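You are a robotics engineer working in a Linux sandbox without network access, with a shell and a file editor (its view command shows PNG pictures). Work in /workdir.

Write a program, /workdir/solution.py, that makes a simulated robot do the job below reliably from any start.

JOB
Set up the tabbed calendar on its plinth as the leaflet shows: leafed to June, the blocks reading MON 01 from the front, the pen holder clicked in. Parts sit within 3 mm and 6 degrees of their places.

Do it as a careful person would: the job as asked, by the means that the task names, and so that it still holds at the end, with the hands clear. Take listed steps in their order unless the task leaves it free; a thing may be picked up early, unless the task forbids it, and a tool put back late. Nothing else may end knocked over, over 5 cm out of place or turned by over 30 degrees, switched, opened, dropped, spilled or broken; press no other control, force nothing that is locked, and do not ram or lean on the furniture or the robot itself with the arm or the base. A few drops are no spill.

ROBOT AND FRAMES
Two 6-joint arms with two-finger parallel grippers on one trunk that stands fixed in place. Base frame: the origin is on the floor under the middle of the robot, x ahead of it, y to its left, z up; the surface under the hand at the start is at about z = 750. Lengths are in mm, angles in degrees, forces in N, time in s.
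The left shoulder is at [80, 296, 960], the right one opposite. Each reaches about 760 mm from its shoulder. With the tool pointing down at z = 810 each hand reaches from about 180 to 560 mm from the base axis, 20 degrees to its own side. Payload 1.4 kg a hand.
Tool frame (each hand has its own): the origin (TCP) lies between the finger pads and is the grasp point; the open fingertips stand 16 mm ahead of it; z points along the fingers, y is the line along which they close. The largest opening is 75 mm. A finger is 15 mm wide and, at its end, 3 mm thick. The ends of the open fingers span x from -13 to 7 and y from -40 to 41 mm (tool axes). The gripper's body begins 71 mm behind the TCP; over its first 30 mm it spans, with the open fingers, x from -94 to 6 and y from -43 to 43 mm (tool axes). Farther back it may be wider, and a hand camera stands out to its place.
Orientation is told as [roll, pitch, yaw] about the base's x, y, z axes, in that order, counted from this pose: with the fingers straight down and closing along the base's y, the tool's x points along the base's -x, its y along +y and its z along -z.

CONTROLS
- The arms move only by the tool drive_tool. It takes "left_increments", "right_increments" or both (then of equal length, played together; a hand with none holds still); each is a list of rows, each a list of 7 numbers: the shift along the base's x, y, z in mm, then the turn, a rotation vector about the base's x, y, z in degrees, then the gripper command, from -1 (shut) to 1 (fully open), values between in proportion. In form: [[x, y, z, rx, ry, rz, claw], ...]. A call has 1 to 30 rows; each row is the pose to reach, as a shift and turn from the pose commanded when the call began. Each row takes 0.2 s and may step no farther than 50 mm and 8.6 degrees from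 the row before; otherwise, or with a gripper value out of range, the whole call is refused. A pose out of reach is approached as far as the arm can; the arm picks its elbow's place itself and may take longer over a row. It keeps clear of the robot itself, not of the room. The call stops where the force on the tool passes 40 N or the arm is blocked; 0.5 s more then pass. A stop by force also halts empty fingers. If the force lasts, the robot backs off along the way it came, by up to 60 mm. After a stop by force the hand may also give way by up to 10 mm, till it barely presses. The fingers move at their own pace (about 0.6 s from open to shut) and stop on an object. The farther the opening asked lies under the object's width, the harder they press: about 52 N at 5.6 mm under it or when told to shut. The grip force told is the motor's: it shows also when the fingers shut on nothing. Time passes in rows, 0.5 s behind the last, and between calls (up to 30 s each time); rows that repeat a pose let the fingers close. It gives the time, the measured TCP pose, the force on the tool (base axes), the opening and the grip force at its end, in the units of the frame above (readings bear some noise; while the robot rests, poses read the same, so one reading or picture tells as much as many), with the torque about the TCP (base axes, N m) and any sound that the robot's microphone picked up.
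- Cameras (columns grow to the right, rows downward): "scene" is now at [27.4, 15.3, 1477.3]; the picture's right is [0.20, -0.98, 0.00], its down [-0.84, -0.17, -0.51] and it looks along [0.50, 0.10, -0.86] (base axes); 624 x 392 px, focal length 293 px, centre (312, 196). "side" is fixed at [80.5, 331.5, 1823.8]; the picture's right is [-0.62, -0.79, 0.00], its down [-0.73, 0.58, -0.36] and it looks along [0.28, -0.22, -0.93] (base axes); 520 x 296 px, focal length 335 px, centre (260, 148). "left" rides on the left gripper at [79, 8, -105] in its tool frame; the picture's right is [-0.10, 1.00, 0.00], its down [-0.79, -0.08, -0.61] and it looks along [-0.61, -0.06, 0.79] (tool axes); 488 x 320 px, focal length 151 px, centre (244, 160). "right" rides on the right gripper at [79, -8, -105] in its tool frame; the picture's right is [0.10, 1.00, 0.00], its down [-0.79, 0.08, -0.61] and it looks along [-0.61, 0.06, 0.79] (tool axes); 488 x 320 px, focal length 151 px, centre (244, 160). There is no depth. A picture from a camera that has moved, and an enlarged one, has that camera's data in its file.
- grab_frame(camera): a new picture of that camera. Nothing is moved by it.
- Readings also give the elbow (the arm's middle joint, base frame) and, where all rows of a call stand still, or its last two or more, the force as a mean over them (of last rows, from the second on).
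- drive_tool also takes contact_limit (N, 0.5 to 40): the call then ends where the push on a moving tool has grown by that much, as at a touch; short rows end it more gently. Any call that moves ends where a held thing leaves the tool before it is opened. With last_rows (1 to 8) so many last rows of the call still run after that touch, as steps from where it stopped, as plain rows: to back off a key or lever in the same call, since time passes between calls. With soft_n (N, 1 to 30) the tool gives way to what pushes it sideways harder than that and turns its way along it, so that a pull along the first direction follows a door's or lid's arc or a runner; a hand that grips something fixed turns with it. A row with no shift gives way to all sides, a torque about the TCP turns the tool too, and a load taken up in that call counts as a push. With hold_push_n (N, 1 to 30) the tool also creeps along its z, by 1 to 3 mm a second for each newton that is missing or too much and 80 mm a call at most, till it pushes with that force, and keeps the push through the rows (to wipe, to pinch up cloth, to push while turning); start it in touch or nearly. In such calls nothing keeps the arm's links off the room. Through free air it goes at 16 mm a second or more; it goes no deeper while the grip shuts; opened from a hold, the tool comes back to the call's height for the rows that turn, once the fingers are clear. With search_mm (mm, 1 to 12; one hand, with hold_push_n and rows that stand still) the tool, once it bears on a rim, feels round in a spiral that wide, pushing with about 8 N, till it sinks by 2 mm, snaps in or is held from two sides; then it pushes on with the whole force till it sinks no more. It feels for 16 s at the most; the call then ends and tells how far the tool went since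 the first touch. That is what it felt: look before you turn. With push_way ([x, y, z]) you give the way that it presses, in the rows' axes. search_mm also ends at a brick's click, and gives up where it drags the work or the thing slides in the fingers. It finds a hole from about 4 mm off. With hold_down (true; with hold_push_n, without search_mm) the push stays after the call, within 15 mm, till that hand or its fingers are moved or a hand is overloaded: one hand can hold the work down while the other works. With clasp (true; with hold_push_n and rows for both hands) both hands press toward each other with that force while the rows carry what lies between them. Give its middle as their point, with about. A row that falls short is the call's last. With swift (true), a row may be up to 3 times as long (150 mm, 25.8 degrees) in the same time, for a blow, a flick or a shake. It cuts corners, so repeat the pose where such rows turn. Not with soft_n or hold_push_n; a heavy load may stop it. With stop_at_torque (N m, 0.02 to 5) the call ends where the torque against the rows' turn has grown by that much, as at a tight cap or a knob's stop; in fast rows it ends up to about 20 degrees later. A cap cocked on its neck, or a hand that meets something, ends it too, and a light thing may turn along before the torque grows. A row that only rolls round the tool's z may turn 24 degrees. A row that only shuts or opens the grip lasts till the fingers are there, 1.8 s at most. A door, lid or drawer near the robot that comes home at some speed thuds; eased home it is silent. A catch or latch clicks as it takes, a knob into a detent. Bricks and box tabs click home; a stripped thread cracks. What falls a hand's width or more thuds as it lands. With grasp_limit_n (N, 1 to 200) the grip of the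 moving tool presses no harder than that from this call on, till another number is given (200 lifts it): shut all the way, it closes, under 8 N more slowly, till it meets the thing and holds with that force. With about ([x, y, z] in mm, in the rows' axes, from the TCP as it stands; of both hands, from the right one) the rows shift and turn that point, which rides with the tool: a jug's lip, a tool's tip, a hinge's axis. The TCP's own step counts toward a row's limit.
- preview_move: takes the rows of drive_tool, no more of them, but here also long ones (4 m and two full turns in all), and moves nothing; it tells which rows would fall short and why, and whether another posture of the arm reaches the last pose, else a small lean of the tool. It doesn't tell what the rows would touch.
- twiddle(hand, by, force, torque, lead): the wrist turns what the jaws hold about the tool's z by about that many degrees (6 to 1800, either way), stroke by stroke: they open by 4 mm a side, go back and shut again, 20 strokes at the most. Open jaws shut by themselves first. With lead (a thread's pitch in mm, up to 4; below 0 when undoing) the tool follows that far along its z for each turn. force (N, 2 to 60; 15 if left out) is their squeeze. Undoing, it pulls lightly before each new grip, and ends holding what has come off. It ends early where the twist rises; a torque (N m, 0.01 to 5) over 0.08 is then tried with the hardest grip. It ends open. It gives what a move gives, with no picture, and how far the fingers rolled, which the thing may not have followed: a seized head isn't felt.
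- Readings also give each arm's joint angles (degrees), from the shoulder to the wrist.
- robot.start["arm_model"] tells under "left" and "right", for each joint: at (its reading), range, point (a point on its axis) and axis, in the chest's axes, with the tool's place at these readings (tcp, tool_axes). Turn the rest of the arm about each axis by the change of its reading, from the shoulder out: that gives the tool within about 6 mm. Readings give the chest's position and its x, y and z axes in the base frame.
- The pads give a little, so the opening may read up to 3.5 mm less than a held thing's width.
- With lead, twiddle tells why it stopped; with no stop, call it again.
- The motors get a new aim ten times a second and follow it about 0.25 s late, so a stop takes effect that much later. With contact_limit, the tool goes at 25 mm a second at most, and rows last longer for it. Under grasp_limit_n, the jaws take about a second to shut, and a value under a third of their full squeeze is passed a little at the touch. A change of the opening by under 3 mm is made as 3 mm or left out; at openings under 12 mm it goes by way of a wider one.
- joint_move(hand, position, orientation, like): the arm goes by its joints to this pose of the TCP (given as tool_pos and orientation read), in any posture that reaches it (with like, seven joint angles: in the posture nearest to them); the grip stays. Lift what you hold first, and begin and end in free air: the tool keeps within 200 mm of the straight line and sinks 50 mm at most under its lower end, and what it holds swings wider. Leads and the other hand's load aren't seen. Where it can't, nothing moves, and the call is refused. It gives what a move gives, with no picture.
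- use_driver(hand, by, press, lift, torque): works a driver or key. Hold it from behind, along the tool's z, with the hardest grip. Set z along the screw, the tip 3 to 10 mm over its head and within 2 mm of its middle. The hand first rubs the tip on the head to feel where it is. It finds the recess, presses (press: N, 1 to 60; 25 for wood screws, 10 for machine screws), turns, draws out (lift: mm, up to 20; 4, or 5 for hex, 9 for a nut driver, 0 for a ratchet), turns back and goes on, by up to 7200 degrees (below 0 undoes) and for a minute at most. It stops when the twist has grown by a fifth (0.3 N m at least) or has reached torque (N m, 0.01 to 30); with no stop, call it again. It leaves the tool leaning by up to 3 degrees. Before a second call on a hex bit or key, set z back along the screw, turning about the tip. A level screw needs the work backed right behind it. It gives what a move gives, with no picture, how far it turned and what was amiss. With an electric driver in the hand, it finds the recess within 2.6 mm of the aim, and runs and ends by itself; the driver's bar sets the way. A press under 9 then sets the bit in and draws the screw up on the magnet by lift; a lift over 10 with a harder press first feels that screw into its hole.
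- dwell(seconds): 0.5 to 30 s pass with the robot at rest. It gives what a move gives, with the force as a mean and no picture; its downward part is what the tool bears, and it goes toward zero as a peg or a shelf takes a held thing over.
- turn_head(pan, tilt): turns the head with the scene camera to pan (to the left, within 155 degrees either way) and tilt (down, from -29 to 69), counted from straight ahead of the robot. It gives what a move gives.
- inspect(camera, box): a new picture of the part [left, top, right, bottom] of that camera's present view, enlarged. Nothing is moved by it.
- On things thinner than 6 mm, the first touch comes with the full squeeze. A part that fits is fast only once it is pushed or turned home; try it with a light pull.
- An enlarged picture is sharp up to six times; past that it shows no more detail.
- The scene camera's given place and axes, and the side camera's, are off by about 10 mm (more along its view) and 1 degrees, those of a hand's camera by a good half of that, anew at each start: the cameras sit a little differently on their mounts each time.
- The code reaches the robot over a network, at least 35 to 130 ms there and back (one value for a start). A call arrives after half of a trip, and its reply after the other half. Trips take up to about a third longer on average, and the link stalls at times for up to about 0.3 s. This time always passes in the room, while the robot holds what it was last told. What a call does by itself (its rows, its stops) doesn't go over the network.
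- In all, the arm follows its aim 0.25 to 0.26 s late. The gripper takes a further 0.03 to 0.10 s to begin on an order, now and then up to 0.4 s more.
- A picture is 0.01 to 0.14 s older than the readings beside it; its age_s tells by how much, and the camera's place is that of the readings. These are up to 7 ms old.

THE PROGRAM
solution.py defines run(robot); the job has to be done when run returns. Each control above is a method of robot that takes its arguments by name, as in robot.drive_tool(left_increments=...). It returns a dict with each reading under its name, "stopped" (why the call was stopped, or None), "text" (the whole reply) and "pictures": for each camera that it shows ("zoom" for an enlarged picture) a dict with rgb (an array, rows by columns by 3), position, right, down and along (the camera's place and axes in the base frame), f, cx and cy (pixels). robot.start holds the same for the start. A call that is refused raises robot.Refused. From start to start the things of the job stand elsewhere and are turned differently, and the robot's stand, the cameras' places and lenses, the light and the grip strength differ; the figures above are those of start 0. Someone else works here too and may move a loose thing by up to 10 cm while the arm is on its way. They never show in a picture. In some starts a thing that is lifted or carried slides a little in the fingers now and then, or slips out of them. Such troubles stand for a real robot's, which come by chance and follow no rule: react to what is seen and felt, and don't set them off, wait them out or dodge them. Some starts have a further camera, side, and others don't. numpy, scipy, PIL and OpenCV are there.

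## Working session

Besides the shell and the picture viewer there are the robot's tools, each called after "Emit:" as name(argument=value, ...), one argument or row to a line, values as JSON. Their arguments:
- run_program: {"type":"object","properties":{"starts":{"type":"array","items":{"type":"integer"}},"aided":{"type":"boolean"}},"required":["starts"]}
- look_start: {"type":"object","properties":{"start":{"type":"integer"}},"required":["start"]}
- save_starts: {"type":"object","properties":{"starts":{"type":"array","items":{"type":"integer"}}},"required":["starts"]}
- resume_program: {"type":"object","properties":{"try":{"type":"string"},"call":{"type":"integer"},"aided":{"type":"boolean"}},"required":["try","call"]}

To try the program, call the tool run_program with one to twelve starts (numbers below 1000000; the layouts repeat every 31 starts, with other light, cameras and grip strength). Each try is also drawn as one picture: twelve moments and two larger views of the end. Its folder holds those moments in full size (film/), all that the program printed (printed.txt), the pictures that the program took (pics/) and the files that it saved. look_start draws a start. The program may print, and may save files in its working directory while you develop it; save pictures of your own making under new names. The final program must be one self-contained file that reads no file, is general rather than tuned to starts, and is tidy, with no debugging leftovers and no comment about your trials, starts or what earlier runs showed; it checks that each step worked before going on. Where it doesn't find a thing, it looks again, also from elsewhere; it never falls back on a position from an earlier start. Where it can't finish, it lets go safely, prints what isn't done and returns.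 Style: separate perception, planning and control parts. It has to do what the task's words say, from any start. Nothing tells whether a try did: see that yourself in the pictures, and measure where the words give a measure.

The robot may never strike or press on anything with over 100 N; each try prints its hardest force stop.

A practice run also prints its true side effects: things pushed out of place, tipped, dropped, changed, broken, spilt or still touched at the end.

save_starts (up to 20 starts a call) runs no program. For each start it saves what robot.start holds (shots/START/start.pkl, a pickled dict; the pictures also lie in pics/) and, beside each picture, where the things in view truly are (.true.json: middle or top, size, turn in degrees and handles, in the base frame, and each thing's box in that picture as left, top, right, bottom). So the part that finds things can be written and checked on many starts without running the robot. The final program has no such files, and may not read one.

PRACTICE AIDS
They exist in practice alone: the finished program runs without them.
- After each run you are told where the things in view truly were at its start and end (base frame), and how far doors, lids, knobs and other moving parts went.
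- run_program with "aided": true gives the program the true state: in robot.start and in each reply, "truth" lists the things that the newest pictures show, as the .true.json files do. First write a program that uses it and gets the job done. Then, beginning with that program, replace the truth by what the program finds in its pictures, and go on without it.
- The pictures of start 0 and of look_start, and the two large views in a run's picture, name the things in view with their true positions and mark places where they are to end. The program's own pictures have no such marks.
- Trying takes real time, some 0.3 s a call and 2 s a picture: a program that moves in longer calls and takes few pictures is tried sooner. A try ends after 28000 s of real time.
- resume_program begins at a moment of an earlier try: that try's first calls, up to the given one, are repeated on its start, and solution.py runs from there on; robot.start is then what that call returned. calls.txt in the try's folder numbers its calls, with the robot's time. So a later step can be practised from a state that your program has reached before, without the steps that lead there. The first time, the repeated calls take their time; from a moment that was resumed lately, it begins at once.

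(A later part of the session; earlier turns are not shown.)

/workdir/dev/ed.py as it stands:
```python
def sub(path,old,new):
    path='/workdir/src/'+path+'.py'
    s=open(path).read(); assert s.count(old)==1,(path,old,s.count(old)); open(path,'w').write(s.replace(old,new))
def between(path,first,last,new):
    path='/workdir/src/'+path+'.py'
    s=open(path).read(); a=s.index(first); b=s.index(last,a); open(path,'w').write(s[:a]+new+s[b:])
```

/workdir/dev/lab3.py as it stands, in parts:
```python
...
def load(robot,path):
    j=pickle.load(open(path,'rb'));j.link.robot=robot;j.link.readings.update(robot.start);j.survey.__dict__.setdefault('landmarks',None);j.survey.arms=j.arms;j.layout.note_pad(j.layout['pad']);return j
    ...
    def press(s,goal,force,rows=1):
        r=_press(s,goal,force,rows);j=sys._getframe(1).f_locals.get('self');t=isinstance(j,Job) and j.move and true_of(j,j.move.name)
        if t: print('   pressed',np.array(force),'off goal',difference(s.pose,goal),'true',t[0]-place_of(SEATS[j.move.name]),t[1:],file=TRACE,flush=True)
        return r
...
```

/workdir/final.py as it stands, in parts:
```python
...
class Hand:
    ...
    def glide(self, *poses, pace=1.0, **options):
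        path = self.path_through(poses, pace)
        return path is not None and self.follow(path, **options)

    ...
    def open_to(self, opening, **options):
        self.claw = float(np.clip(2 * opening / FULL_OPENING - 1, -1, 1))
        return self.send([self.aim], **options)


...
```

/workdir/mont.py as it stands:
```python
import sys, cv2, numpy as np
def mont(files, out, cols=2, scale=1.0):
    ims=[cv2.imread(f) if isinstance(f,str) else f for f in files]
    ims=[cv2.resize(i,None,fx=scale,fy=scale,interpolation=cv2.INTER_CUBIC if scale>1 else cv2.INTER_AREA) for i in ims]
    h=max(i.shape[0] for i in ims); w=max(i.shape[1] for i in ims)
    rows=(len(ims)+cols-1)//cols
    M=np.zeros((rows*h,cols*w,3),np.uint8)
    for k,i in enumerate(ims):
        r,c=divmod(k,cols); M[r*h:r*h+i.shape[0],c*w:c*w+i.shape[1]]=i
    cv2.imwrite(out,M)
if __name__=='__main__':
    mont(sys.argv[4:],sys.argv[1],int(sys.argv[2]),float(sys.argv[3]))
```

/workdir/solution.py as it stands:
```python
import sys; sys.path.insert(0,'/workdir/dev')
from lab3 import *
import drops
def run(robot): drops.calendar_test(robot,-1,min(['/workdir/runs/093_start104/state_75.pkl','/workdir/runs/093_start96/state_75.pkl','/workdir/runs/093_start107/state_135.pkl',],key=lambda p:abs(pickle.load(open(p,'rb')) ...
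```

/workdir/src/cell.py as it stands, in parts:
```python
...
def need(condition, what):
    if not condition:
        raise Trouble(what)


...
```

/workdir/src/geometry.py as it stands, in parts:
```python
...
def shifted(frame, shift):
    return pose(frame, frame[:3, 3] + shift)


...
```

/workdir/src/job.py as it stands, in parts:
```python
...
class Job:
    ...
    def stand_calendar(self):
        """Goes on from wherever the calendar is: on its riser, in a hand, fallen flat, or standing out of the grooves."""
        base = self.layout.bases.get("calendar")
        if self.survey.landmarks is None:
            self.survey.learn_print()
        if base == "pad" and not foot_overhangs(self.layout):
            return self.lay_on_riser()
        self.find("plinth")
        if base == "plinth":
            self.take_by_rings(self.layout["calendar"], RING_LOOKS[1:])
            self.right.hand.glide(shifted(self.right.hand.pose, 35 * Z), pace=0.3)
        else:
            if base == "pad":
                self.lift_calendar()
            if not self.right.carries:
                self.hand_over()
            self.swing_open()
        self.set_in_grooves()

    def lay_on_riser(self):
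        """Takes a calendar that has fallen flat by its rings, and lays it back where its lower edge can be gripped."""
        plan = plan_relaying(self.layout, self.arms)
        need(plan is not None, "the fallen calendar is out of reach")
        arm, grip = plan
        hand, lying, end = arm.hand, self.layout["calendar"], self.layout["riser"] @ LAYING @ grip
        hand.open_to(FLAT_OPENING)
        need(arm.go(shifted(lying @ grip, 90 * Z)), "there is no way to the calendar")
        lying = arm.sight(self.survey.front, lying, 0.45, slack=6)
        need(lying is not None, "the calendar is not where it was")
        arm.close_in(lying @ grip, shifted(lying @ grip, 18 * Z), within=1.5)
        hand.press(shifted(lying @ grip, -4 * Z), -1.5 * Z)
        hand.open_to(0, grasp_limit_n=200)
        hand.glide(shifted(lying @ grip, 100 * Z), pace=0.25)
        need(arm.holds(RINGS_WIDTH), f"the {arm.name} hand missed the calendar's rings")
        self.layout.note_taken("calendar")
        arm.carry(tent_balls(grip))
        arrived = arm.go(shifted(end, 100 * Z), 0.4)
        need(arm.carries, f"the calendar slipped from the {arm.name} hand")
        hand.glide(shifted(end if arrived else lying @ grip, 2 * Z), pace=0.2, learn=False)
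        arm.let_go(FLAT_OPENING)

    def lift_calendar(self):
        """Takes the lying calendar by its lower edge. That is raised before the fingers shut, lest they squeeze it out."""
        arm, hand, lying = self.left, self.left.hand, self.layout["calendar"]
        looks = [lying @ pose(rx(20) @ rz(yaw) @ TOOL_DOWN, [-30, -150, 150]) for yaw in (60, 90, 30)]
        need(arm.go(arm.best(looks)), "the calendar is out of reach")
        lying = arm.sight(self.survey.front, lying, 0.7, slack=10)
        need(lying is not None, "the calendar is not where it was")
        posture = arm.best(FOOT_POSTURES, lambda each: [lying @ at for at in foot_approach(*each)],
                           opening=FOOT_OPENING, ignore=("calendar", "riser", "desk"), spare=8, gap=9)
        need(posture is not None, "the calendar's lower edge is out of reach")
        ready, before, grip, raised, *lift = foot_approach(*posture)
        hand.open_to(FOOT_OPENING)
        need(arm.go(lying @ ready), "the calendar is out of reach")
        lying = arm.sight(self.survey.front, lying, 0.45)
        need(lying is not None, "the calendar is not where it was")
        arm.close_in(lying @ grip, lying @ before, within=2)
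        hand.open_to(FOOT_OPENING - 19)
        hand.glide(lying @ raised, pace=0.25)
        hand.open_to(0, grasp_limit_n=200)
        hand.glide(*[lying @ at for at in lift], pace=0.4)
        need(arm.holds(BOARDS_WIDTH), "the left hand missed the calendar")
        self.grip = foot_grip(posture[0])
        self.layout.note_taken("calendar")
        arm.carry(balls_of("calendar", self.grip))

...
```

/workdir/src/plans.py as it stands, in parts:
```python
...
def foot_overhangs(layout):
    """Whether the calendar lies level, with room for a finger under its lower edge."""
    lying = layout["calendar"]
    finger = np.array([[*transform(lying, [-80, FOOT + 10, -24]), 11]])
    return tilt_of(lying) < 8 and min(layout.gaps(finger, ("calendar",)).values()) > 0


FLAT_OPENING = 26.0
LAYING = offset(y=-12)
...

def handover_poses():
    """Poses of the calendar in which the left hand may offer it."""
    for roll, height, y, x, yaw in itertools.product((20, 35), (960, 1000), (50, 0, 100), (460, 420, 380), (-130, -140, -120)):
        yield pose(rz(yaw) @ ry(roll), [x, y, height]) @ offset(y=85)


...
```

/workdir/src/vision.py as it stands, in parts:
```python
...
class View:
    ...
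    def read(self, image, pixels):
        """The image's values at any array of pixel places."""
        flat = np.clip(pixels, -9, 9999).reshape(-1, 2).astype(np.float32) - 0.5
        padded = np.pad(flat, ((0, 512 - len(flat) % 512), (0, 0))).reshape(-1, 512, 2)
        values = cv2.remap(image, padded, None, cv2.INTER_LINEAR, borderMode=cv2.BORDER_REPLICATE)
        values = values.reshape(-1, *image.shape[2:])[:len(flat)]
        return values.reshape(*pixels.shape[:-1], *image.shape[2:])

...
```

```bash
cd /workdir && cat >> dev/lab3.py <<'EOF'
def pick(robot,paths):
    s='_'+os.getcwd().split('_')[-1]+'/';own=[p for p in paths if s in p] or paths
    return min(own,key=lambda p:abs(pickle.load(open(p,'rb')).link.readings['clock']-robot.start['clock']))
EOF
sed -i 's/min(\[\$l\],key=lambda p:abs(pickle.load(open(p,.rb.)).link.readings\[.clock.\]-robot.start\[.clock.\]))/pick(robot,[$l])/' rs rc; cat rs rc
cat > /tmp/e.py <<'EOF'
from ed import *
sub('job','''        hand.press(shifted(lying @ grip, -4 * Z), -1.5 * Z)
        hand.open_to(0, grasp_limit_n=200)
        hand.glide(shifted(lying @ grip, 100 * Z), pace=0.25)''','''        hand.press(shifted(lying @ grip, -10 * Z), -3 * Z, rows=3)
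        hand.open_to(0, grasp_limit_n=200)
        hand.glide(shifted(lying @ grip, 100 * Z), pace=0.25)''')
EOF
./py /tmp/e.py; ./rc 093_start104 75 093_start96 75 093_start107 135
```

```text
#!/bin/bash
# rs RUN CALL [RUN CALL ...] : make solution.py resume from the state whose clock matches; no args: plain dev wrapper
cp /workdir/dev/wrap.py /workdir/solution.py
if [ -n "$1" ]; then l=""; while [ -n "$1" ]; do l="$l'/workdir/runs/$1/state_$2.pkl',"; shift 2; done
echo "def run(robot): resume(robot,pick(robot,[$l]))" >> /workdir/solution.py; fi
exit 0
#!/bin/bash
# rc RUN CALL ... : resume calendar test
cp /workdir/dev/wrap.py /workdir/solution.py
l=""; while [ -n "$1" ]; do l="$l'/workdir/runs/$1/state_$2.pkl',"; shift 2; done
echo "import drops
def run(robot): drops.calendar_test(robot,-1,pick(robot,[$l]))" >> /workdir/solution.py
```

Emit:
resume_program(
  try="093_start96",
  call=75,
  aided=true,
)

```text
start 96: the program ran to its end; ended at 226 s after 110 calls; force stops 0; side effects: none; picture: runs/098_start96/film.png
truly, at the start (base frame, mm): calendar plinth middle [510.0, 42.0, 764.0], turned -90.0 degrees; date cube middle [654.0, -266.0, 768.0], turned 10.0 degrees; tabbed calendar middle [480.0, 379.0, 794.0], turned -90.0 degrees; weekday block middle [396.0, -213.0, 770.0], turned -174.0 degrees; date cube middle [467.0, -317.0, 770.0], turned -122.0 degrees; desk pen middle [579.0, -251.0, 827.0], turned -90.0 degrees; pen holder middle [580.0, -193.0, 807.0], turned -90.0 degrees; desk pad middle [482.0, 79.0, 752.0], turned -90.0 degrees; back board middle [468.0, 379.0, 792.0], turned to -0.0 degrees (shut 0.0, open 28.0); tabbed january leaf middle [488.0, 377.0, 798.0], turned to -0.0 degrees (shut 0.0, open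 329.0); tabbed march leaf middle [489.0, 377.0, 798.0], turned to -0.0 degrees (shut 0.0, open 329.0); tabbed may leaf middle [489.0, 377.0, 797.0], turned to -0.0 degrees (shut 0.0, open 329.0); tabbed july leaf middle [489.0, 377.0, 797.0], turned to -0.0 degrees (shut 0.0, open 329.0); tabbed september leaf middle [490.0, 377.0, 796.0], turned to -0.0 degrees (shut 0.0, open 329.0); tabbed november leaf middle [490.0, 377.0, 796.0], turned to -0.0 degrees (shut 0.0, open 329.0); tabbed february leaf middle [488.0, 381.0, 798.0], turned to -0.0 degrees (shut 0.0, open 329.0)
truly, at the end (base frame, mm): calendar plinth middle [510.0, 42.0, 764.0], turned -90.0 degrees; date cube middle [654.0, -266.0, 768.0], turned 10.0 degrees; tabbed calendar middle [553.0, 248.0, 788.0], turned -81.0 degrees; weekday block middle [396.0, -213.0, 770.0], turned -174.0 degrees; date cube middle [467.0, -317.0, 770.0], turned -122.0 degrees; desk pen middle [579.0, -251.0, 827.0], turned -90.0 degrees; pen holder middle [580.0, -193.0, 807.0], turned -90.0 degrees; memo block middle [507.0, 379.0, 773.0], turned -91.0 degrees; pen middle [450.0, -655.0, 755.0], turned 5.0 degrees; pen middle [490.0, -610.0, 755.0], turned -10.0 degrees; highlighter middle [470.0, -705.0, 759.0], turned -4.0 degrees; back board middle [542.0, 246.0, 789.0], turned to -0.0 degrees (shut 0.0, open 28.0); tabbed february leaf middle [563.0, 251.0, 790.0], turned to -0.0 degrees (shut 0.0, open 329.0); tabbed april leaf middle [563.0, 252.0, 790.0], turned to -0.0 degrees (shut 0.0, open 329.0); tabbed june leaf middle [563.0, 252.0, 789.0], turned to -0.0 degrees (shut 0.0, open 329.0); tabbed august leaf middle [563.0, 252.0, 788.0], turned to -0.0 degrees (shut 0.0, open 329.0)
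truly, parts that move: back board turns from 0 (shut) to 28 (open) degrees: -0 at the start, -0 to -0 on the way, -0 at the end; tabbed january leaf turns from 0 (shut) to 329 (open) degrees: -0 at the start, -0 to -0 on the way, -0 at the end; tabbed march leaf turns from 0 (shut) to 329 (open) degrees: -0 at the start, -0 to -0 on the way, -0 at the end; tabbed may leaf turns from 0 (shut) to 329 (open) degrees: -0 at the start, -0 to -0 on the way, -0 at the end; tabbed july leaf turns from 0 (shut) to 329 (open) degrees: -0 at the start, -0 to -0 on the way, -0 at the end; tabbed september leaf turns from 0 (shut) to 329 (open) degrees: -0 at the start, -0 to -0 on the way, -0 at the end; tabbed november leaf turns from 0 (shut) to 329 (open) degrees: -0 at the start, -0 to -0 on the way, -0 at the end; tabbed february leaf turns from 0 (shut) to 329 (open) degrees: -0 at the start, -0 to -0 on the way, -0 at the end
Trouble: the left hand missed the calendar's rings.
Trouble: the left hand missed the calendar's rings.
Trouble: the left hand missed the calendar's rings.
Trouble: the left hand missed the calendar's rings.
Trouble: the left hand missed the calendar's rings.
Trouble: the left hand missed the calendar's rings.
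False
```

Emit:
resume_program(
  try="093_start104",
  call=75,
  aided=true,
)

```text
start 104: the program ran to its end; ended at 213 s after 103 calls; force stops 0; side effects: none; picture: runs/099_start104/film.png
truly, at the start (base frame, mm): calendar plinth middle [466.0, 62.0, 764.0], turned -90.0 degrees; date cube middle [283.0, -119.0, 770.0], turned 106.0 degrees; tabbed calendar middle [433.0, 400.0, 794.0], turned -90.0 degrees; weekday block middle [391.0, -213.0, 770.0], turned 173.0 degrees; date cube middle [347.0, -278.0, 770.0], turned 63.0 degrees; desk pen middle [537.0, -230.0, 827.0], turned -90.0 degrees; pen holder middle [538.0, -172.0, 807.0], turned -90.0 degrees; desk pad middle [438.0, 100.0, 752.0], turned -90.0 degrees; pen middle [400.0, -605.0, 755.0], turned 5.0 degrees; pen middle [440.0, -560.0, 755.0], turned -10.0 degrees; highlighter middle [420.0, -655.0, 759.0], turned -4.0 degrees; back board middle [422.0, 400.0, 792.0], turned to -0.0 degrees (shut 0.0, open 28.0); tabbed january leaf middle [442.0, 398.0, 798.0], turned to -0.0 degrees (shut 0.0, open 329.0); tabbed march leaf middle [443.0, 398.0, 798.0], turned to -0.0 degrees (shut 0.0, open 329.0); tabbed may leaf middle [443.0, 398.0, 797.0], turned to -0.0 degrees (shut 0.0, open 329.0); tabbed july leaf middle [443.0, 398.0, 797.0], turned to -0.0 degrees (shut 0.0, open 329.0)
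truly, at the end (base frame, mm): calendar plinth middle [466.0, 62.0, 764.0], turned -90.0 degrees; date cube middle [283.0, -119.0, 770.0], turned 106.0 degrees; tabbed calendar middle [507.0, 370.0, 788.0], turned -90.0 degrees; weekday block middle [391.0, -213.0, 770.0], turned 173.0 degrees; date cube middle [347.0, -278.0, 770.0], turned 63.0 degrees; desk pen middle [537.0, -230.0, 827.0], turned -90.0 degrees; pen holder middle [538.0, -172.0, 807.0], turned -90.0 degrees; pen middle [400.0, -605.0, 755.0], turned 5.0 degrees; memo block middle [462.0, 400.0, 773.0], turned -90.0 degrees; pen middle [440.0, -560.0, 755.0], turned -10.0 degrees; highlighter middle [420.0, -655.0, 759.0], turned -4.0 degrees; back board middle [496.0, 370.0, 789.0], turned to -0.0 degrees (shut 0.0, open 28.0); tabbed february leaf middle [517.0, 372.0, 788.0], turned to -0.0 degrees (shut 0.0, open 329.0); tabbed april leaf middle [517.0, 372.0, 788.0], turned to -0.0 degrees (shut 0.0, open 329.0); tabbed june leaf middle [517.0, 372.0, 787.0], turned to -0.0 degrees (shut 0.0, open 329.0); tabbed january leaf middle [517.0, 368.0, 789.0], turned to -0.0 degrees (shut 0.0, open 329.0)
truly, parts that move: back board turns from 0 (shut) to 28 (open) degrees: -0 at the start, -0 to -0 on the way, -0 at the end; tabbed january leaf turns from 0 (shut) to 329 (open) degrees: -0 at the start, -0 to -0 on the way, -0 at the end; tabbed march leaf turns from 0 (shut) to 329 (open) degrees: -0 at the start, -0 to -0 on the way, -0 at the end; tabbed may leaf turns from 0 (shut) to 329 (open) degrees: -0 at the start, -0 to -0 on the way, -0 at the end; tabbed july leaf turns from 0 (shut) to 329 (open) degrees: -0 at the start, -0 to -0 on the way, -0 at the end; tabbed february leaf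 turns from 0 (shut) to 329 (open) degrees: -0 at the start, -0 to -0 on the way, -0 at the end; tabbed april leaf turns from 0 (shut) to 329 (open) degrees: -0 at the start, -0 to -0 on the way, -0 at the end; tabbed june leaf turns from 0 (shut) to 329 (open) degrees: -0 at the start, -0 to -0 on the way, -0 at the end
Trouble: the left hand missed the calendar's rings.
Trouble: the left hand missed the calendar's rings.
Trouble: the left hand missed the calendar's rings.
Trouble: the left hand missed the calendar's rings.
Trouble: the left hand missed the calendar's rings.
Trouble: the left hand missed the calendar's rings.
False
```

```bash
cd /workdir && for r in 098 099; do grep -E '^##|HALT' runs/$r*/log.txt | cut -c1-200; echo; done; ./tr 098_start96 10 16
```

```text
## calendar_stands False  call 2 t 91.1 
## TROUBLE stand_calendar the left hand missed the calendar's rings call 14 t 108.3 [0.0, 75.1]
## calendar_stands False  call 22 t 114.6 
## TROUBLE stand_calendar the left hand missed the calendar's rings call 32 t 130.1 [0.0, 75.1]
## calendar_stands False  call 40 t 136.6 
## TROUBLE stand_calendar the left hand missed the calendar's rings call 50 t 152.4 [0.0, 75.1]
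## calendar_stands False  call 58 t 159.2 
## TROUBLE stand_calendar the left hand missed the calendar's rings call 67 t 174.0 [0.0, 75.1]
## calendar_stands False  call 75 t 180.7 
## TROUBLE stand_calendar the left hand missed the calendar's rings call 85 t 197.2 [0.0, 75.1]
## calendar_stands False  call 93 t 204.1 
## TROUBLE stand_calendar the left hand missed the calendar's rings call 102 t 219.2 [0.0, 75.1]
## calendar_stands False  call 110 t 225.9 

## calendar_stands False  call 2 t 90.8 
## TROUBLE stand_calendar the left hand missed the calendar's rings call 10 t 104.8 [0.0, 75.2]
## calendar_stands False  call 18 t 111.2 
## TROUBLE stand_calendar the left hand missed the calendar's rings call 27 t 126.2 [0.0, 75.2]
## calendar_stands False  call 35 t 132.5 
## TROUBLE stand_calendar the left hand missed the calendar's rings call 44 t 146.7 [0.0, 75.2]
## calendar_stands False  call 51 t 151.7 
## TROUBLE stand_calendar the left hand missed the calendar's rings call 60 t 165.7 [0.0, 75.2]
## calendar_stands False  call 67 t 170.7 
## TROUBLE stand_calendar the left hand missed the calendar's rings call 77 t 186.0 [0.0, 75.2]
## calendar_stands False  call 84 t 190.9 
## TROUBLE stand_calendar the left hand missed the calendar's rings call 96 t 207.4 [0.0, 75.2]
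## calendar_stands False  call 103 t 212.3 

10 102.4 l 2 close_in/glide [595.0, 253.6, 808.9] [-10.5, 15.5, 92.8] w 26.1 0.1 F [0.0, 1.2, 1.4] 
11 103.2 l 1 settle/settle [597.1, 254.6, 810.4] [-10.7, 15.3, 92.9] w 26.1 0.0 F [-6.6, -0.2, 0.3] 
 settled True [0.6 0.5 0.9 0. -0.4 -0. ]
12 104.3 l 3 press/press [597.5, 258.0, 799.8] [-10.9, 14.4, 93.0] w 25.8 0.1 F [-0.5, 0.9, 6.8] 
13 105.5 l 1 lay_on_riser/open_to [594.9, 257.4, 795.3] [-10.4, 14.2, 93.0] w 0.0 45.8 F [-0.8, -0.2, 3.1] 
14 108.3 l 11 lay_on_riser/glide [595.0, 255.5, 898.5] [-9.4, 15.3, 93.3] w 0.0 45.9 F [-6.8, -0.7, -1.4] 
```

```bash
cd /workdir; ./tr 099_start104 6 11; ./tr 099_start104 23 28; python3 mont.py /tmp/m.png 2 0.8 runs/099*/dbg_003_trouble_left.jpg runs/099*/dbg_004*
```

```text
6 98.9 l 3 close_in/glide [544.1, 365.5, 833.8] [-13.3, -2.1, 89.3] w 26.0 0.0 F [2.4, -0.5, 1.4] 
 settled True [-0. -0.9 -0.9 -0.1 0.2 0.2]
7 99.8 l 2 close_in/glide [543.5, 364.6, 814.2] [-13.0, -1.8, 89.7] w 26.0 0.0 F [-1.1, 0.3, 1.1] 
 settled True [0.6 0.1 0.7 0.2 -0.1 -0.2]
8 101.0 l 3 press/press [538.2, 364.7, 794.6] [-11.6, -2.1, 89.5] w 26.0 0.0 F [-1.0, 0.2, 2.2] 
9 102.0 l 1 lay_on_riser/open_to [538.2, 365.2, 794.5] [-11.6, -2.3, 89.4] w 0.0 42.9 F [0.0, -0.2, 1.3] 
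10 104.8 l 11 lay_on_riser/glide [543.8, 365.4, 914.1] [-12.9, -1.9, 89.4] w 0.0 42.9 F [2.1, 0.4, -0.8] 
23 120.1 l 1 settle/settle [551.6, 365.3, 834.1] [-12.9, -1.5, 90.6] w 26.0 0.0 F [-0.5, -0.2, 0.5] 
 settled True [-0.5 0.1 -1.2 0.4 -0.2 0.1]
24 121.0 l 2 close_in/glide [550.5, 365.8, 813.1] [-12.7, -2.0, 90.7] w 26.0 0.0 F [1.4, 0.9, 1.6] 
 settled True [0.6 -0.6 1.8 -0.1 -0.4 -0. ]
25 122.2 l 3 press/press [543.1, 365.9, 792.6] [-11.3, -2.3, 90.6] w 26.0 0.1 F [1.3, -0.6, 1.8] 
26 123.2 l 1 lay_on_riser/open_to [541.4, 366.0, 790.6] [-11.0, -2.2, 90.6] w 0.0 43.1 F [0.0, -0.2, 1.3] 
27 126.2 l 12 lay_on_riser/glide [550.3, 365.3, 912.1] [-12.6, -1.9, 90.7] w 0.0 43.5 F [-2.4, -0.5, -1.7] 
```

View /tmp/m.png

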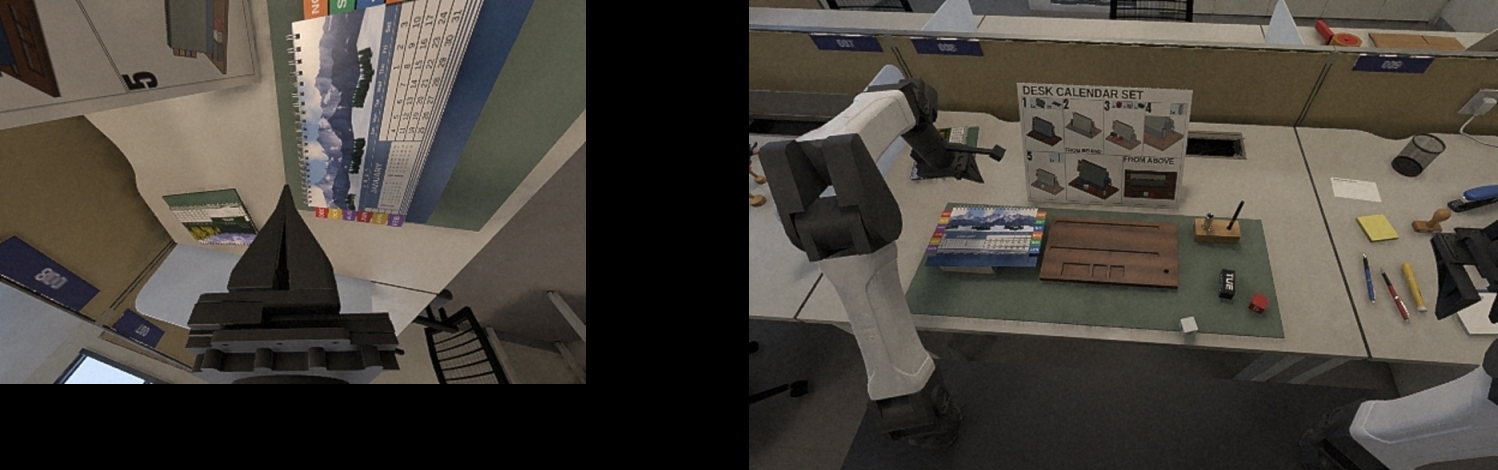

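```bash
cd /workdir && cat dev/ed.py && cat > /tmp/e.py <<'EOF'
import re
p='/workdir/src/job.py';s=open(p).read()
a=s.index('    def lay_on_riser');b=s.index('    def lift_calendar');s=s[:a]+s[b:]
s=s.replace('''        if base == "pad" and not foot_overhangs(self.layout):
            return self.lay_on_riser()
''','').replace('on its riser, in a hand, fallen flat, or standing','on its riser, in a hand, or standing')
s=s.replace('''        arm, hand, lying = self.left, self.left.hand, self.layout["calendar"]
''','''        arm, hand, lying = self.left, self.left.hand, self.layout["calendar"]
        need(foot_overhangs(self.layout), "the calendar lies where no finger gets under it")
''')
open(p,'w').write(s)
p='/workdir/src/plans.py';s=open(p).read()
a=s.index('FLAT_OPENING = 26');b=s.index('def handover_poses');s=s[:a]+s[b:]
open(p,'w').write(s)
EOF
python3 /tmp/e.py; ./rs 092_start103 285 092_start99 253; grep -E '^##' runs/092_start99/log.txt | sed -n 14,26p | cut -c1-170; grep -E '^##' runs/092_start111/log.txt | head -8 | cut -c1-170; ls runs/092_start111/state*
```

```text
def sub(path,old,new):
    path='/workdir/src/'+path+'.py'
    s=open(path).read(); assert s.count(old)==1,(path,old,s.count(old)); open(path,'w').write(s.replace(old,new))
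def between(path,first,last,new):
    path='/workdir/src/'+path+'.py'
    s=open(path).read(); a=s.index(first); b=s.index(last,a); open(path,'w').write(s[:a]+new+s[b:])
## shows_june False [-0.7  1.3 -0. ] m3 call 159 t 228.7 cale[-1.4  1.7 -0.8] -1/76
## turn_leaf None  call 168 t 245.6 
## shows_june False [ 0.2  0.3 -0. ] m4 call 170 t 249.3 cale[-0.4  0.7 -0.8] 0/76
## turn_leaf None  call 180 t 266.2 
## shows_june True [-2.   0.3 -0. ] m5 call 182 t 269.9 cale[-2.4  0.7 -0.8] -1/76
## calendar_is_centred False [-2.   0.4 -0. ] m5 call 183 t 269.9 cale[-2.4  0.7 -0.8] -1/76
## nudge_calendar None  call 204 t 293.0 
## calendar_is_centred False [-1.9  0.3 -0. ] m5 call 205 t 293.0 cale[-2.4  0.7 -0.8] -1/76
## nudge_calendar None  call 221 t 311.8 
## calendar_is_centred False [ 0.9  1.5 -0. ] m5 call 222 t 311.8 cale[ 0.6  2.7 -0.8] -1/76
## nudge_calendar None  call 237 t 332.4 
## calendar_is_centred False [ 0.9  1.6 -0. ] m5 call 238 t 332.4 cale[ 0.6  2.7 -0.8] -1/76
## nudge_calendar None  call 252 t 352.0 
## is_ready False  call 2 t 4.9 
## get_ready None  call 47 t 60.2 
## is_ready True  call 47 t 60.2 
## plinth_is_handy True  call 48 t 60.2 
## calendar_stands False  call 48 t 60.2 
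## TROUBLE stand_calendar the calendar slipped from the right hand call 91 t 121.2 [0.0, 0.0]
## calendar_stands False  call 102 t 133.3 cale[ 2.6  1.7 -0.8] 0/77
## TROUBLE stand_calendar the calendar is nowhere to be seen call 164 t 233.7 [0.0, 0.0]
runs/092_start111/state_102.pkl
runs/092_start111/state_165.pkl
runs/092_start111/state_2.pkl
runs/092_start111/state_228.pkl
runs/092_start111/state_291.pkl
runs/092_start111/state_353.pkl
runs/092_start111/state_414.pkl
runs/092_start111/state_47.pkl
runs/092_start111/state_48.pkl
```

Emit:
resume_program(
  try="092_start103",
  call=285,
  aided=true,
)

```text
start 103: the program ran to its end; ended at 570 s after 176 calls; force stops 0; side effects: none; picture: runs/100_start103/film.png
truly, at the start (base frame, mm): calendar plinth middle [466.0, 62.0, 764.0], turned -90.0 degrees; date cube middle [303.0, -261.0, 770.0], turned -145.0 degrees; tabbed calendar middle [433.0, 400.0, 794.0], turned -90.0 degrees; weekday block middle [378.0, -217.0, 770.0], turned -101.0 degrees; date cube middle [401.0, -339.0, 769.0], turned -60.0 degrees; desk pen middle [537.0, -230.0, 827.0], turned -90.0 degrees; pen holder middle [538.0, -172.0, 807.0], turned -90.0 degrees; desk pad middle [438.0, 100.0, 752.0], turned -90.0 degrees; pen middle [400.0, -605.0, 755.0], turned 5.0 degrees; pen middle [440.0, -560.0, 755.0], turned -10.0 degrees; highlighter middle [420.0, -655.0, 759.0], turned -4.0 degrees; back board middle [422.0, 400.0, 792.0], turned to -0.0 degrees (shut 0.0, open 28.0); tabbed january leaf middle [442.0, 398.0, 798.0], turned to -0.0 degrees (shut 0.0, open 329.0); tabbed march leaf middle [443.0, 398.0, 798.0], turned to -0.0 degrees (shut 0.0, open 329.0); tabbed may leaf middle [443.0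, 398.0, 797.0], turned to -0.0 degrees (shut 0.0, open 329.0); tabbed july leaf middle [443.0, 398.0, 797.0], turned to -0.0 degrees (shut 0.0, open 329.0)
truly, at the end (base frame, mm): calendar plinth middle [466.0, 62.0, 764.0], turned -90.0 degrees; date cube middle [404.0, 85.0, 782.0], turned -90.0 degrees; tabbed calendar middle [477.0, 80.0, 855.0], turned -90.0 degrees; weekday block middle [404.0, 142.0, 782.0], turned -90.0 degrees; date cube middle [404.0, 44.0, 782.0], turned -89.0 degrees; desk pen middle [412.0, -73.0, 846.0], turned -75.0 degrees; pen holder middle [413.0, -72.0, 791.0], turned -79.0 degrees; memo block middle [462.0, 400.0, 773.0], turned -90.0 degrees; pen middle [400.0, -605.0, 755.0], turned 5.0 degrees; pen middle [440.0, -560.0, 755.0], turned -10.0 degrees; highlighter middle [420.0, -655.0, 759.0], turned -4.0 degrees; pad of post slips middle [370.0, -800.0, 754.0], turned -86.0 degrees; sticky notes middle [590.0, -630.0, 755.0], turned -78.0 degrees
truly, parts that move: back board turns from 0 (shut) to 28 (open) degrees: -0 at the start, -0 to 28 on the way, 28 at the end; tabbed january leaf turns from 0 (shut) to 329 (open) degrees: -0 at the start, -0 to 329.8 on the way, 329.2 at the end; tabbed march leaf turns from 0 (shut) to 329 (open) degrees: -0 at the start, -0 to 329.4 on the way, 329.2 at the end; tabbed may leaf turns from 0 (shut) to 329 (open) degrees: -0 at the start, -0 to 329.2 on the way, 329.2 at the end; tabbed july leaf turns from 0 (shut) to 329 (open) degrees: -0 at the start, -0 to -0 on the way, -0 at the end; tabbed february leaf turns from 0 (shut) to 329 (open) degrees: -0 at the start, -0 to 329.8 on the way, 329.2 at the end; tabbed april leaf turns from 0 (shut) to 329 (open) degrees: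 -0 at the start, -0 to 329.2 on the way, 329.2 at the end; tabbed june leaf turns from 0 (shut) to 329 (open) degrees: -0 at the start, -0 to -0 on the way, -0 at the end
[]
```

Emit:
resume_program(
  try="092_start99",
  call=253,
  aided=true,
)

```text
start 99: the program ran to its end; ended at 656 s after 285 calls; force stops 0; side effects: none; picture: runs/101_start99/film.png
truly, at the start (base frame, mm): calendar plinth middle [505.0, 39.0, 764.0], turned -90.0 degrees; date cube middle [455.0, -334.0, 770.0], turned 112.0 degrees; tabbed calendar middle [473.0, 377.0, 794.0], turned -90.0 degrees; weekday block middle [407.0, -233.0, 770.0], turned -82.0 degrees; date cube middle [339.0, -297.0, 770.0], turned -173.0 degrees; desk pen middle [576.0, -253.0, 827.0], turned -90.0 degrees; pen holder middle [577.0, -195.0, 807.0], turned -90.0 degrees; desk pad middle [477.0, 77.0, 752.0], turned -90.0 degrees; back board middle [462.0, 377.0, 792.0], turned to -0.0 degrees (shut 0.0, open 28.0); tabbed january leaf middle [482.0, 375.0, 798.0], turned to -0.0 degrees (shut 0.0, open 329.0); tabbed march leaf middle [482.0, 375.0, 798.0], turned to -0.0 degrees (shut 0.0, open 329.0); tabbed may leaf middle [483.0, 375.0, 797.0], turned to -0.0 degrees (shut 0.0, open 329.0); tabbed july leaf middle [483.0, 375.0, 797.0], turned to -0.0 degrees (shut 0.0, open 329.0); tabbed september leaf middle [483.0, 375.0, 796.0], turned to -0.0 degrees (shut 0.0, open 329.0); pen middle [450.0, -655.0, 755.0], turned 5.0 degrees; tabbed november leaf middle [484.0, 375.0, 796.0], turned to -0.0 degrees (shut 0.0, open 329.0)
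truly, at the end (base frame, mm): calendar plinth middle [505.0, 40.0, 764.0], turned -90.0 degrees; date cube middle [442.0, 62.0, 782.0], turned -90.0 degrees; tabbed calendar middle [517.0, 57.0, 855.0], turned -90.0 degrees; weekday block middle [442.0, 119.0, 782.0], turned -90.0 degrees; date cube middle [442.0, 22.0, 782.0], turned -90.0 degrees; desk pen middle [450.0, -94.0, 846.0], turned -75.0 degrees; pen holder middle [452.0, -95.0, 791.0], turned -136.0 degrees; memo block middle [501.0, 377.0, 773.0], turned -91.0 degrees; pen middle [450.0, -655.0, 755.0], turned 5.0 degrees; pen middle [490.0, -610.0, 755.0], turned -10.0 degrees; highlighter middle [470.0, -705.0, 759.0], turned -4.0 degrees
truly, parts that move: back board turns from 0 (shut) to 28 (open) degrees: -0 at the start, -0 to 28 on the way, 27.4 at the end; tabbed january leaf turns from 0 (shut) to 329 (open) degrees: -0 at the start, -0 to 330.3 on the way, 329.8 at the end; tabbed march leaf turns from 0 (shut) to 329 (open) degrees: -0 at the start, -0 to 329.9 on the way, 329.8 at the end; tabbed may leaf turns from 0 (shut) to 329 (open) degrees: -0 at the start, -0 to 329.8 on the way, 329.8 at the end; tabbed july leaf turns from 0 (shut) to 329 (open) degrees: -0 at the start, -0 to -0 on the way, -0 at the end; tabbed september leaf turns from 0 (shut) to 329 (open) degrees: -0 at the start, -0 to -0 on the way, -0 at the end; tabbed november leaf turns from 0 (shut) to 329 (open) degrees: -0 at the start, -0 to -0 on the way, -0 at the end; tabbed february leaf turns from 0 (shut) to 329 (open) degrees: -0 at the start, -0 to 330.3 on the way, 329.8 at the end
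[]
```

```bash
cd /workdir && ./sm 100 101
```

```text
== 100_start103
calendar_stands True [-0.5 -0.8 -0. ] m5 call 5 t 385.5 cube[-0.3 -0.6 -0.3] 0/0 cale[-1.4 -0.3 -0.8] 0/76 bloc[-0.4 -0.6 -0.3] 0/0
shows_june True [-0.5 -0.8 -0. ] m5 call 6 t 385.5 cube[-0.3 -0.6 -0.3] 0/0 cale[-1.4 -0.3 -0.8] 0/76 bloc[-0.4 -0.6 -0.3] 0/0
calendar_is_centred True [-0.5 -0.8 -0. ] m5 call 7 t 385.5 cube[-0.3 -0.6 -0.3] 0/0 cale[-1.4 -0.3 -0.8] 0/76 bloc[-0.4 -0.6 -0.3] 0/0
is_seated_weekday True [-0.1 -0.4 -0.3 -0.1 0.2 -0.3] call 9
is_seated_white True [0.1 -0.7 0.2 0.4 -0.4 -0.6] call 11
hover red right true-believed [0.2 2.4 -0.6] tilt 14 12 toolz [-0.1 0.6 -0.8] grip [-0.3 0.8 -0.9 0.1 -0.1 0. ] call 32
is_seated_red True [0.2 -0.3 0.1 0.5 -0.3 0.7] call 45
hover holder right true-believed [-1.4 -0.3 -2.2] tilt 15 15 toolz [-0.2 0.2 -1. ] grip [-1.4 0.3 0.4 -0.2 -0.6 0. ] call 71
touched true-believed [-0.3 0.1 -0.5] shift [0.6 -1.2 2.1] call 73
is_seated_holder True [-0.2 0. 0. -0.2 1.7 -0. ] call 93
holder_is_upright False [-0.5 -0.8 -0. ] m5 call 93 t 486.8 cube[-0.3 -0.6 -0.3] 0/0 cale[-1.4 -0.3 -0.8] 0/76 bloc[-0.4 -0.6 -0.3] 0/0 cube[-0.3 0.4 -0.3] 1/0 hold[0.4 0
bed_holder None call 117 t 514.7 
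holder_is_upright True [-0.5 -0.8 -0. ] m5 call 121 t 520.0 cube[-0.3 0.4 -0.3] 0/0 cale[-0.4 -0.3 -0.8] 0/76 bloc[-0.4 0.4 -0.3] 0/0 cube[-0.3 0.4 -0.3] 1/0 hold[-0.6 0.
hover pen right true-believed [0.2 -2.2 1.1] tilt 0 0 toolz [-0.1 0.3 -1. ] grip [-1. 0.1 -0.4 0. -0.7 0. ] call 148
is_seated_pen True [0.2 1.2 0.2 1.8 0.5 -0. ] call 162
shows_june True [-0.5 -0.8 -0. ] m5 call 163 t 563.3 cube[-0.3 0.4 -0.3] 0/0 cale[-0.4 -0.3 -0.8] 0/76 bloc[-0.4 0.4 -0.3] 0/0 cube[-0.3 0.4 -0.3] 1/0 pen[0.4 -0.7 0. ] 1
calendar_is_centred True [-0.5 -0.8 -0. ] m5 call 164 t 563.3 cube[-0.3 0.4 -0.3] 0/0 cale[-0.4 -0.3 -0.8] 0/76 bloc[-0.4 0.4 -0.3] 0/0 cube[-0.3 0.4 -0.3] 1/0 pen[0.4 -0
is_seated_weekday True [-0.2 -0.3 -0.4 -0.3 0.2 -0.3] call 166
is_seated_white True [-0.2 -0.8 0.2 0.4 0.7 0.1] call 168
is_seated_red True [0.2 -0.4 0.2 0.5 -0. 0.3] call 170
is_seated_holder True [-0.2 0. 0. 0.3 0.2 -0. ] call 173
is_seated_pen True [0.3 1.3 0.2 1.9 0.5 -0. ] call 176
END cube[-0.3 0.4 -0.3] 0/0 cale[-0.4 -0.3 -0.8] 0/76 bloc[-0.4 0.4 -0.3] 0/0 cube[-0.3 0.4 -0.3] 1/0 pen[0.4 -0.7 0. ] 15/2 hold[-0.6 0.3 0. ] 11/0
== 101_start99
calendar_stands True [0.1 2.5 -0. ] m5 call 5 t 354.6 cale[-0.4 2.7 -0.8] 0/76
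shows_june True [0.1 2.5 -0. ] m5 call 6 t 354.6 cale[-0.4 2.7 -0.8] 0/76
calendar_is_centred False [0.1 2.5 -0. ] m5 call 7 t 354.6 cale[-0.4 2.7 -0.8] 0/76
nudge_calendar None call 30 t 381.7 
calendar_is_centred True [0.7 0.5 -0. ] m5 call 31 t 381.7 cale[0.6 0.7 -0.8] 0/76
hover weekday right true-believed [0.8 0.6 -1.5] tilt 9 9 toolz [-0.4 0.1 -0.9] grip [-0.9 -0.2 -1.1 -0.2 0.1 -0.1] call 60
is_seated_weekday True [0.2 -0.7 0. -0.4 0.2 -0.2] call 73
hover white right true-believed [0.6 0.2 1. ] tilt 12 11 toolz [-0.4 0.1 -0.9] grip [4.3 -0.3 0.3 -0. 1.6 -0.1] call 102
is_seated_white True [0.3 -0.7 0.1 -0.1 0.8 -0.1] call 115
hover red right true-believed [0.6 0.5 -1.8] tilt 11 12 toolz [-0.1 0.1 -1. ] grip [0.4 -0.4 -2. -0. 2. 0. ] call 141
is_seated_red True [0.1 -0.7 0. -0.1 0. 0.2] call 154
hover holder right true-believed [1.8 0.9 -1.5] tilt 16 15 toolz [0.1 0.5 -0.9] grip [-2.7 0.1 -3.4 0.8 -2.4 -0. ] call 183
touched true-believed [3.6 0.3 -0.7] shift [-1.1 0.6 0.9] call 185
is_seated_holder True [-0.1 0.2 0.2 2.4 0.3 -0. ] call 201
holder_is_upright False [0.7 0.5 -0. ] m5 call 201 t 571.4 cube[0.7 -0.6 -0.3] 0/0 cale[1.6 0.7 -0.8] 0/76 bloc[0.6 -0.6 -0.3] 0/0 cube[0.7 -0.6 -0.3] 0/0 hold[0.4 -0.7 1
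bed_holder None call 228 t 601.0 
holder_is_upright True [0.7 0.5 -0. ] m5 call 231 t 604.4 cube[0.7 -0.6 -0.3] 0/0 cale[0.6 0.7 -0.8] 0/76 bloc[0.6 -0.6 -0.3] 0/0 cube[-0.3 -0.6 -0.3] 0/0 hold[0.4 0.3 0.
hover pen right true-believed [1.4 -2.9 -0.2] tilt 2 0 toolz [-0. 0.4 -0.9] grip [-1.2 0.2 -2. 0. -1.4 0. ] call 258
is_seated_pen True [0.5 1.4 0.3 1.9 -1.3 -0. ] call 271
shows_june True [0.7 0.5 -0. ] m5 call 272 t 648.2 cube[0.7 -0.6 -0.3] 0/0 cale[0.6 0.7 -0.8] 0/76 bloc[0.6 -0.6 -0.3] 0/0 cube[-0.3 -0.6 -0.3] 0/0 pen[-0.6 -1.7 0. ] 15/
calendar_is_centred True [0.7 0.5 -0. ] m5 call 273 t 648.2 cube[0.7 -0.6 -0.3] 0/0 cale[0.6 0.7 -0.8] 0/76 bloc[0.6 -0.6 -0.3] 0/0 cube[-0.3 -0.6 -0.3] 0/0 pen[-0.6 -1.7
is_seated_weekday True [0.2 -0.6 -0. -0.3 0. -0.2] call 275
is_seated_white True [0.2 -0.8 0.2 0.1 0.9 0. ] call 277
is_seated_red True [0. -0.8 0.1 -0.1 -1.3 -0.4] call 279
is_seated_holder True [-0.1 0.1 0.1 0.5 0. 0. ] call 282
is_seated_pen True [0.5 1.4 0.3 1.9 -1.3 -0. ] call 285
END cube[0.7 -0.6 -0.3] 0/0 cale[0.6 0.7 -0.8] 0/76 bloc[0.6 -0.6 -0.3] 0/0 cube[-0.3 -0.6 -0.3] 0/0 pen[-0.6 -1.7 0. ] 15/2 hold[0.4 0.3 0. ] -46/0
```

```bash
cd /workdir && cp -r src backup/src_1400 && ./rs && cat solution.py
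```

```text
import sys; sys.path.insert(0,'/workdir/dev')
from lab3 import *
```

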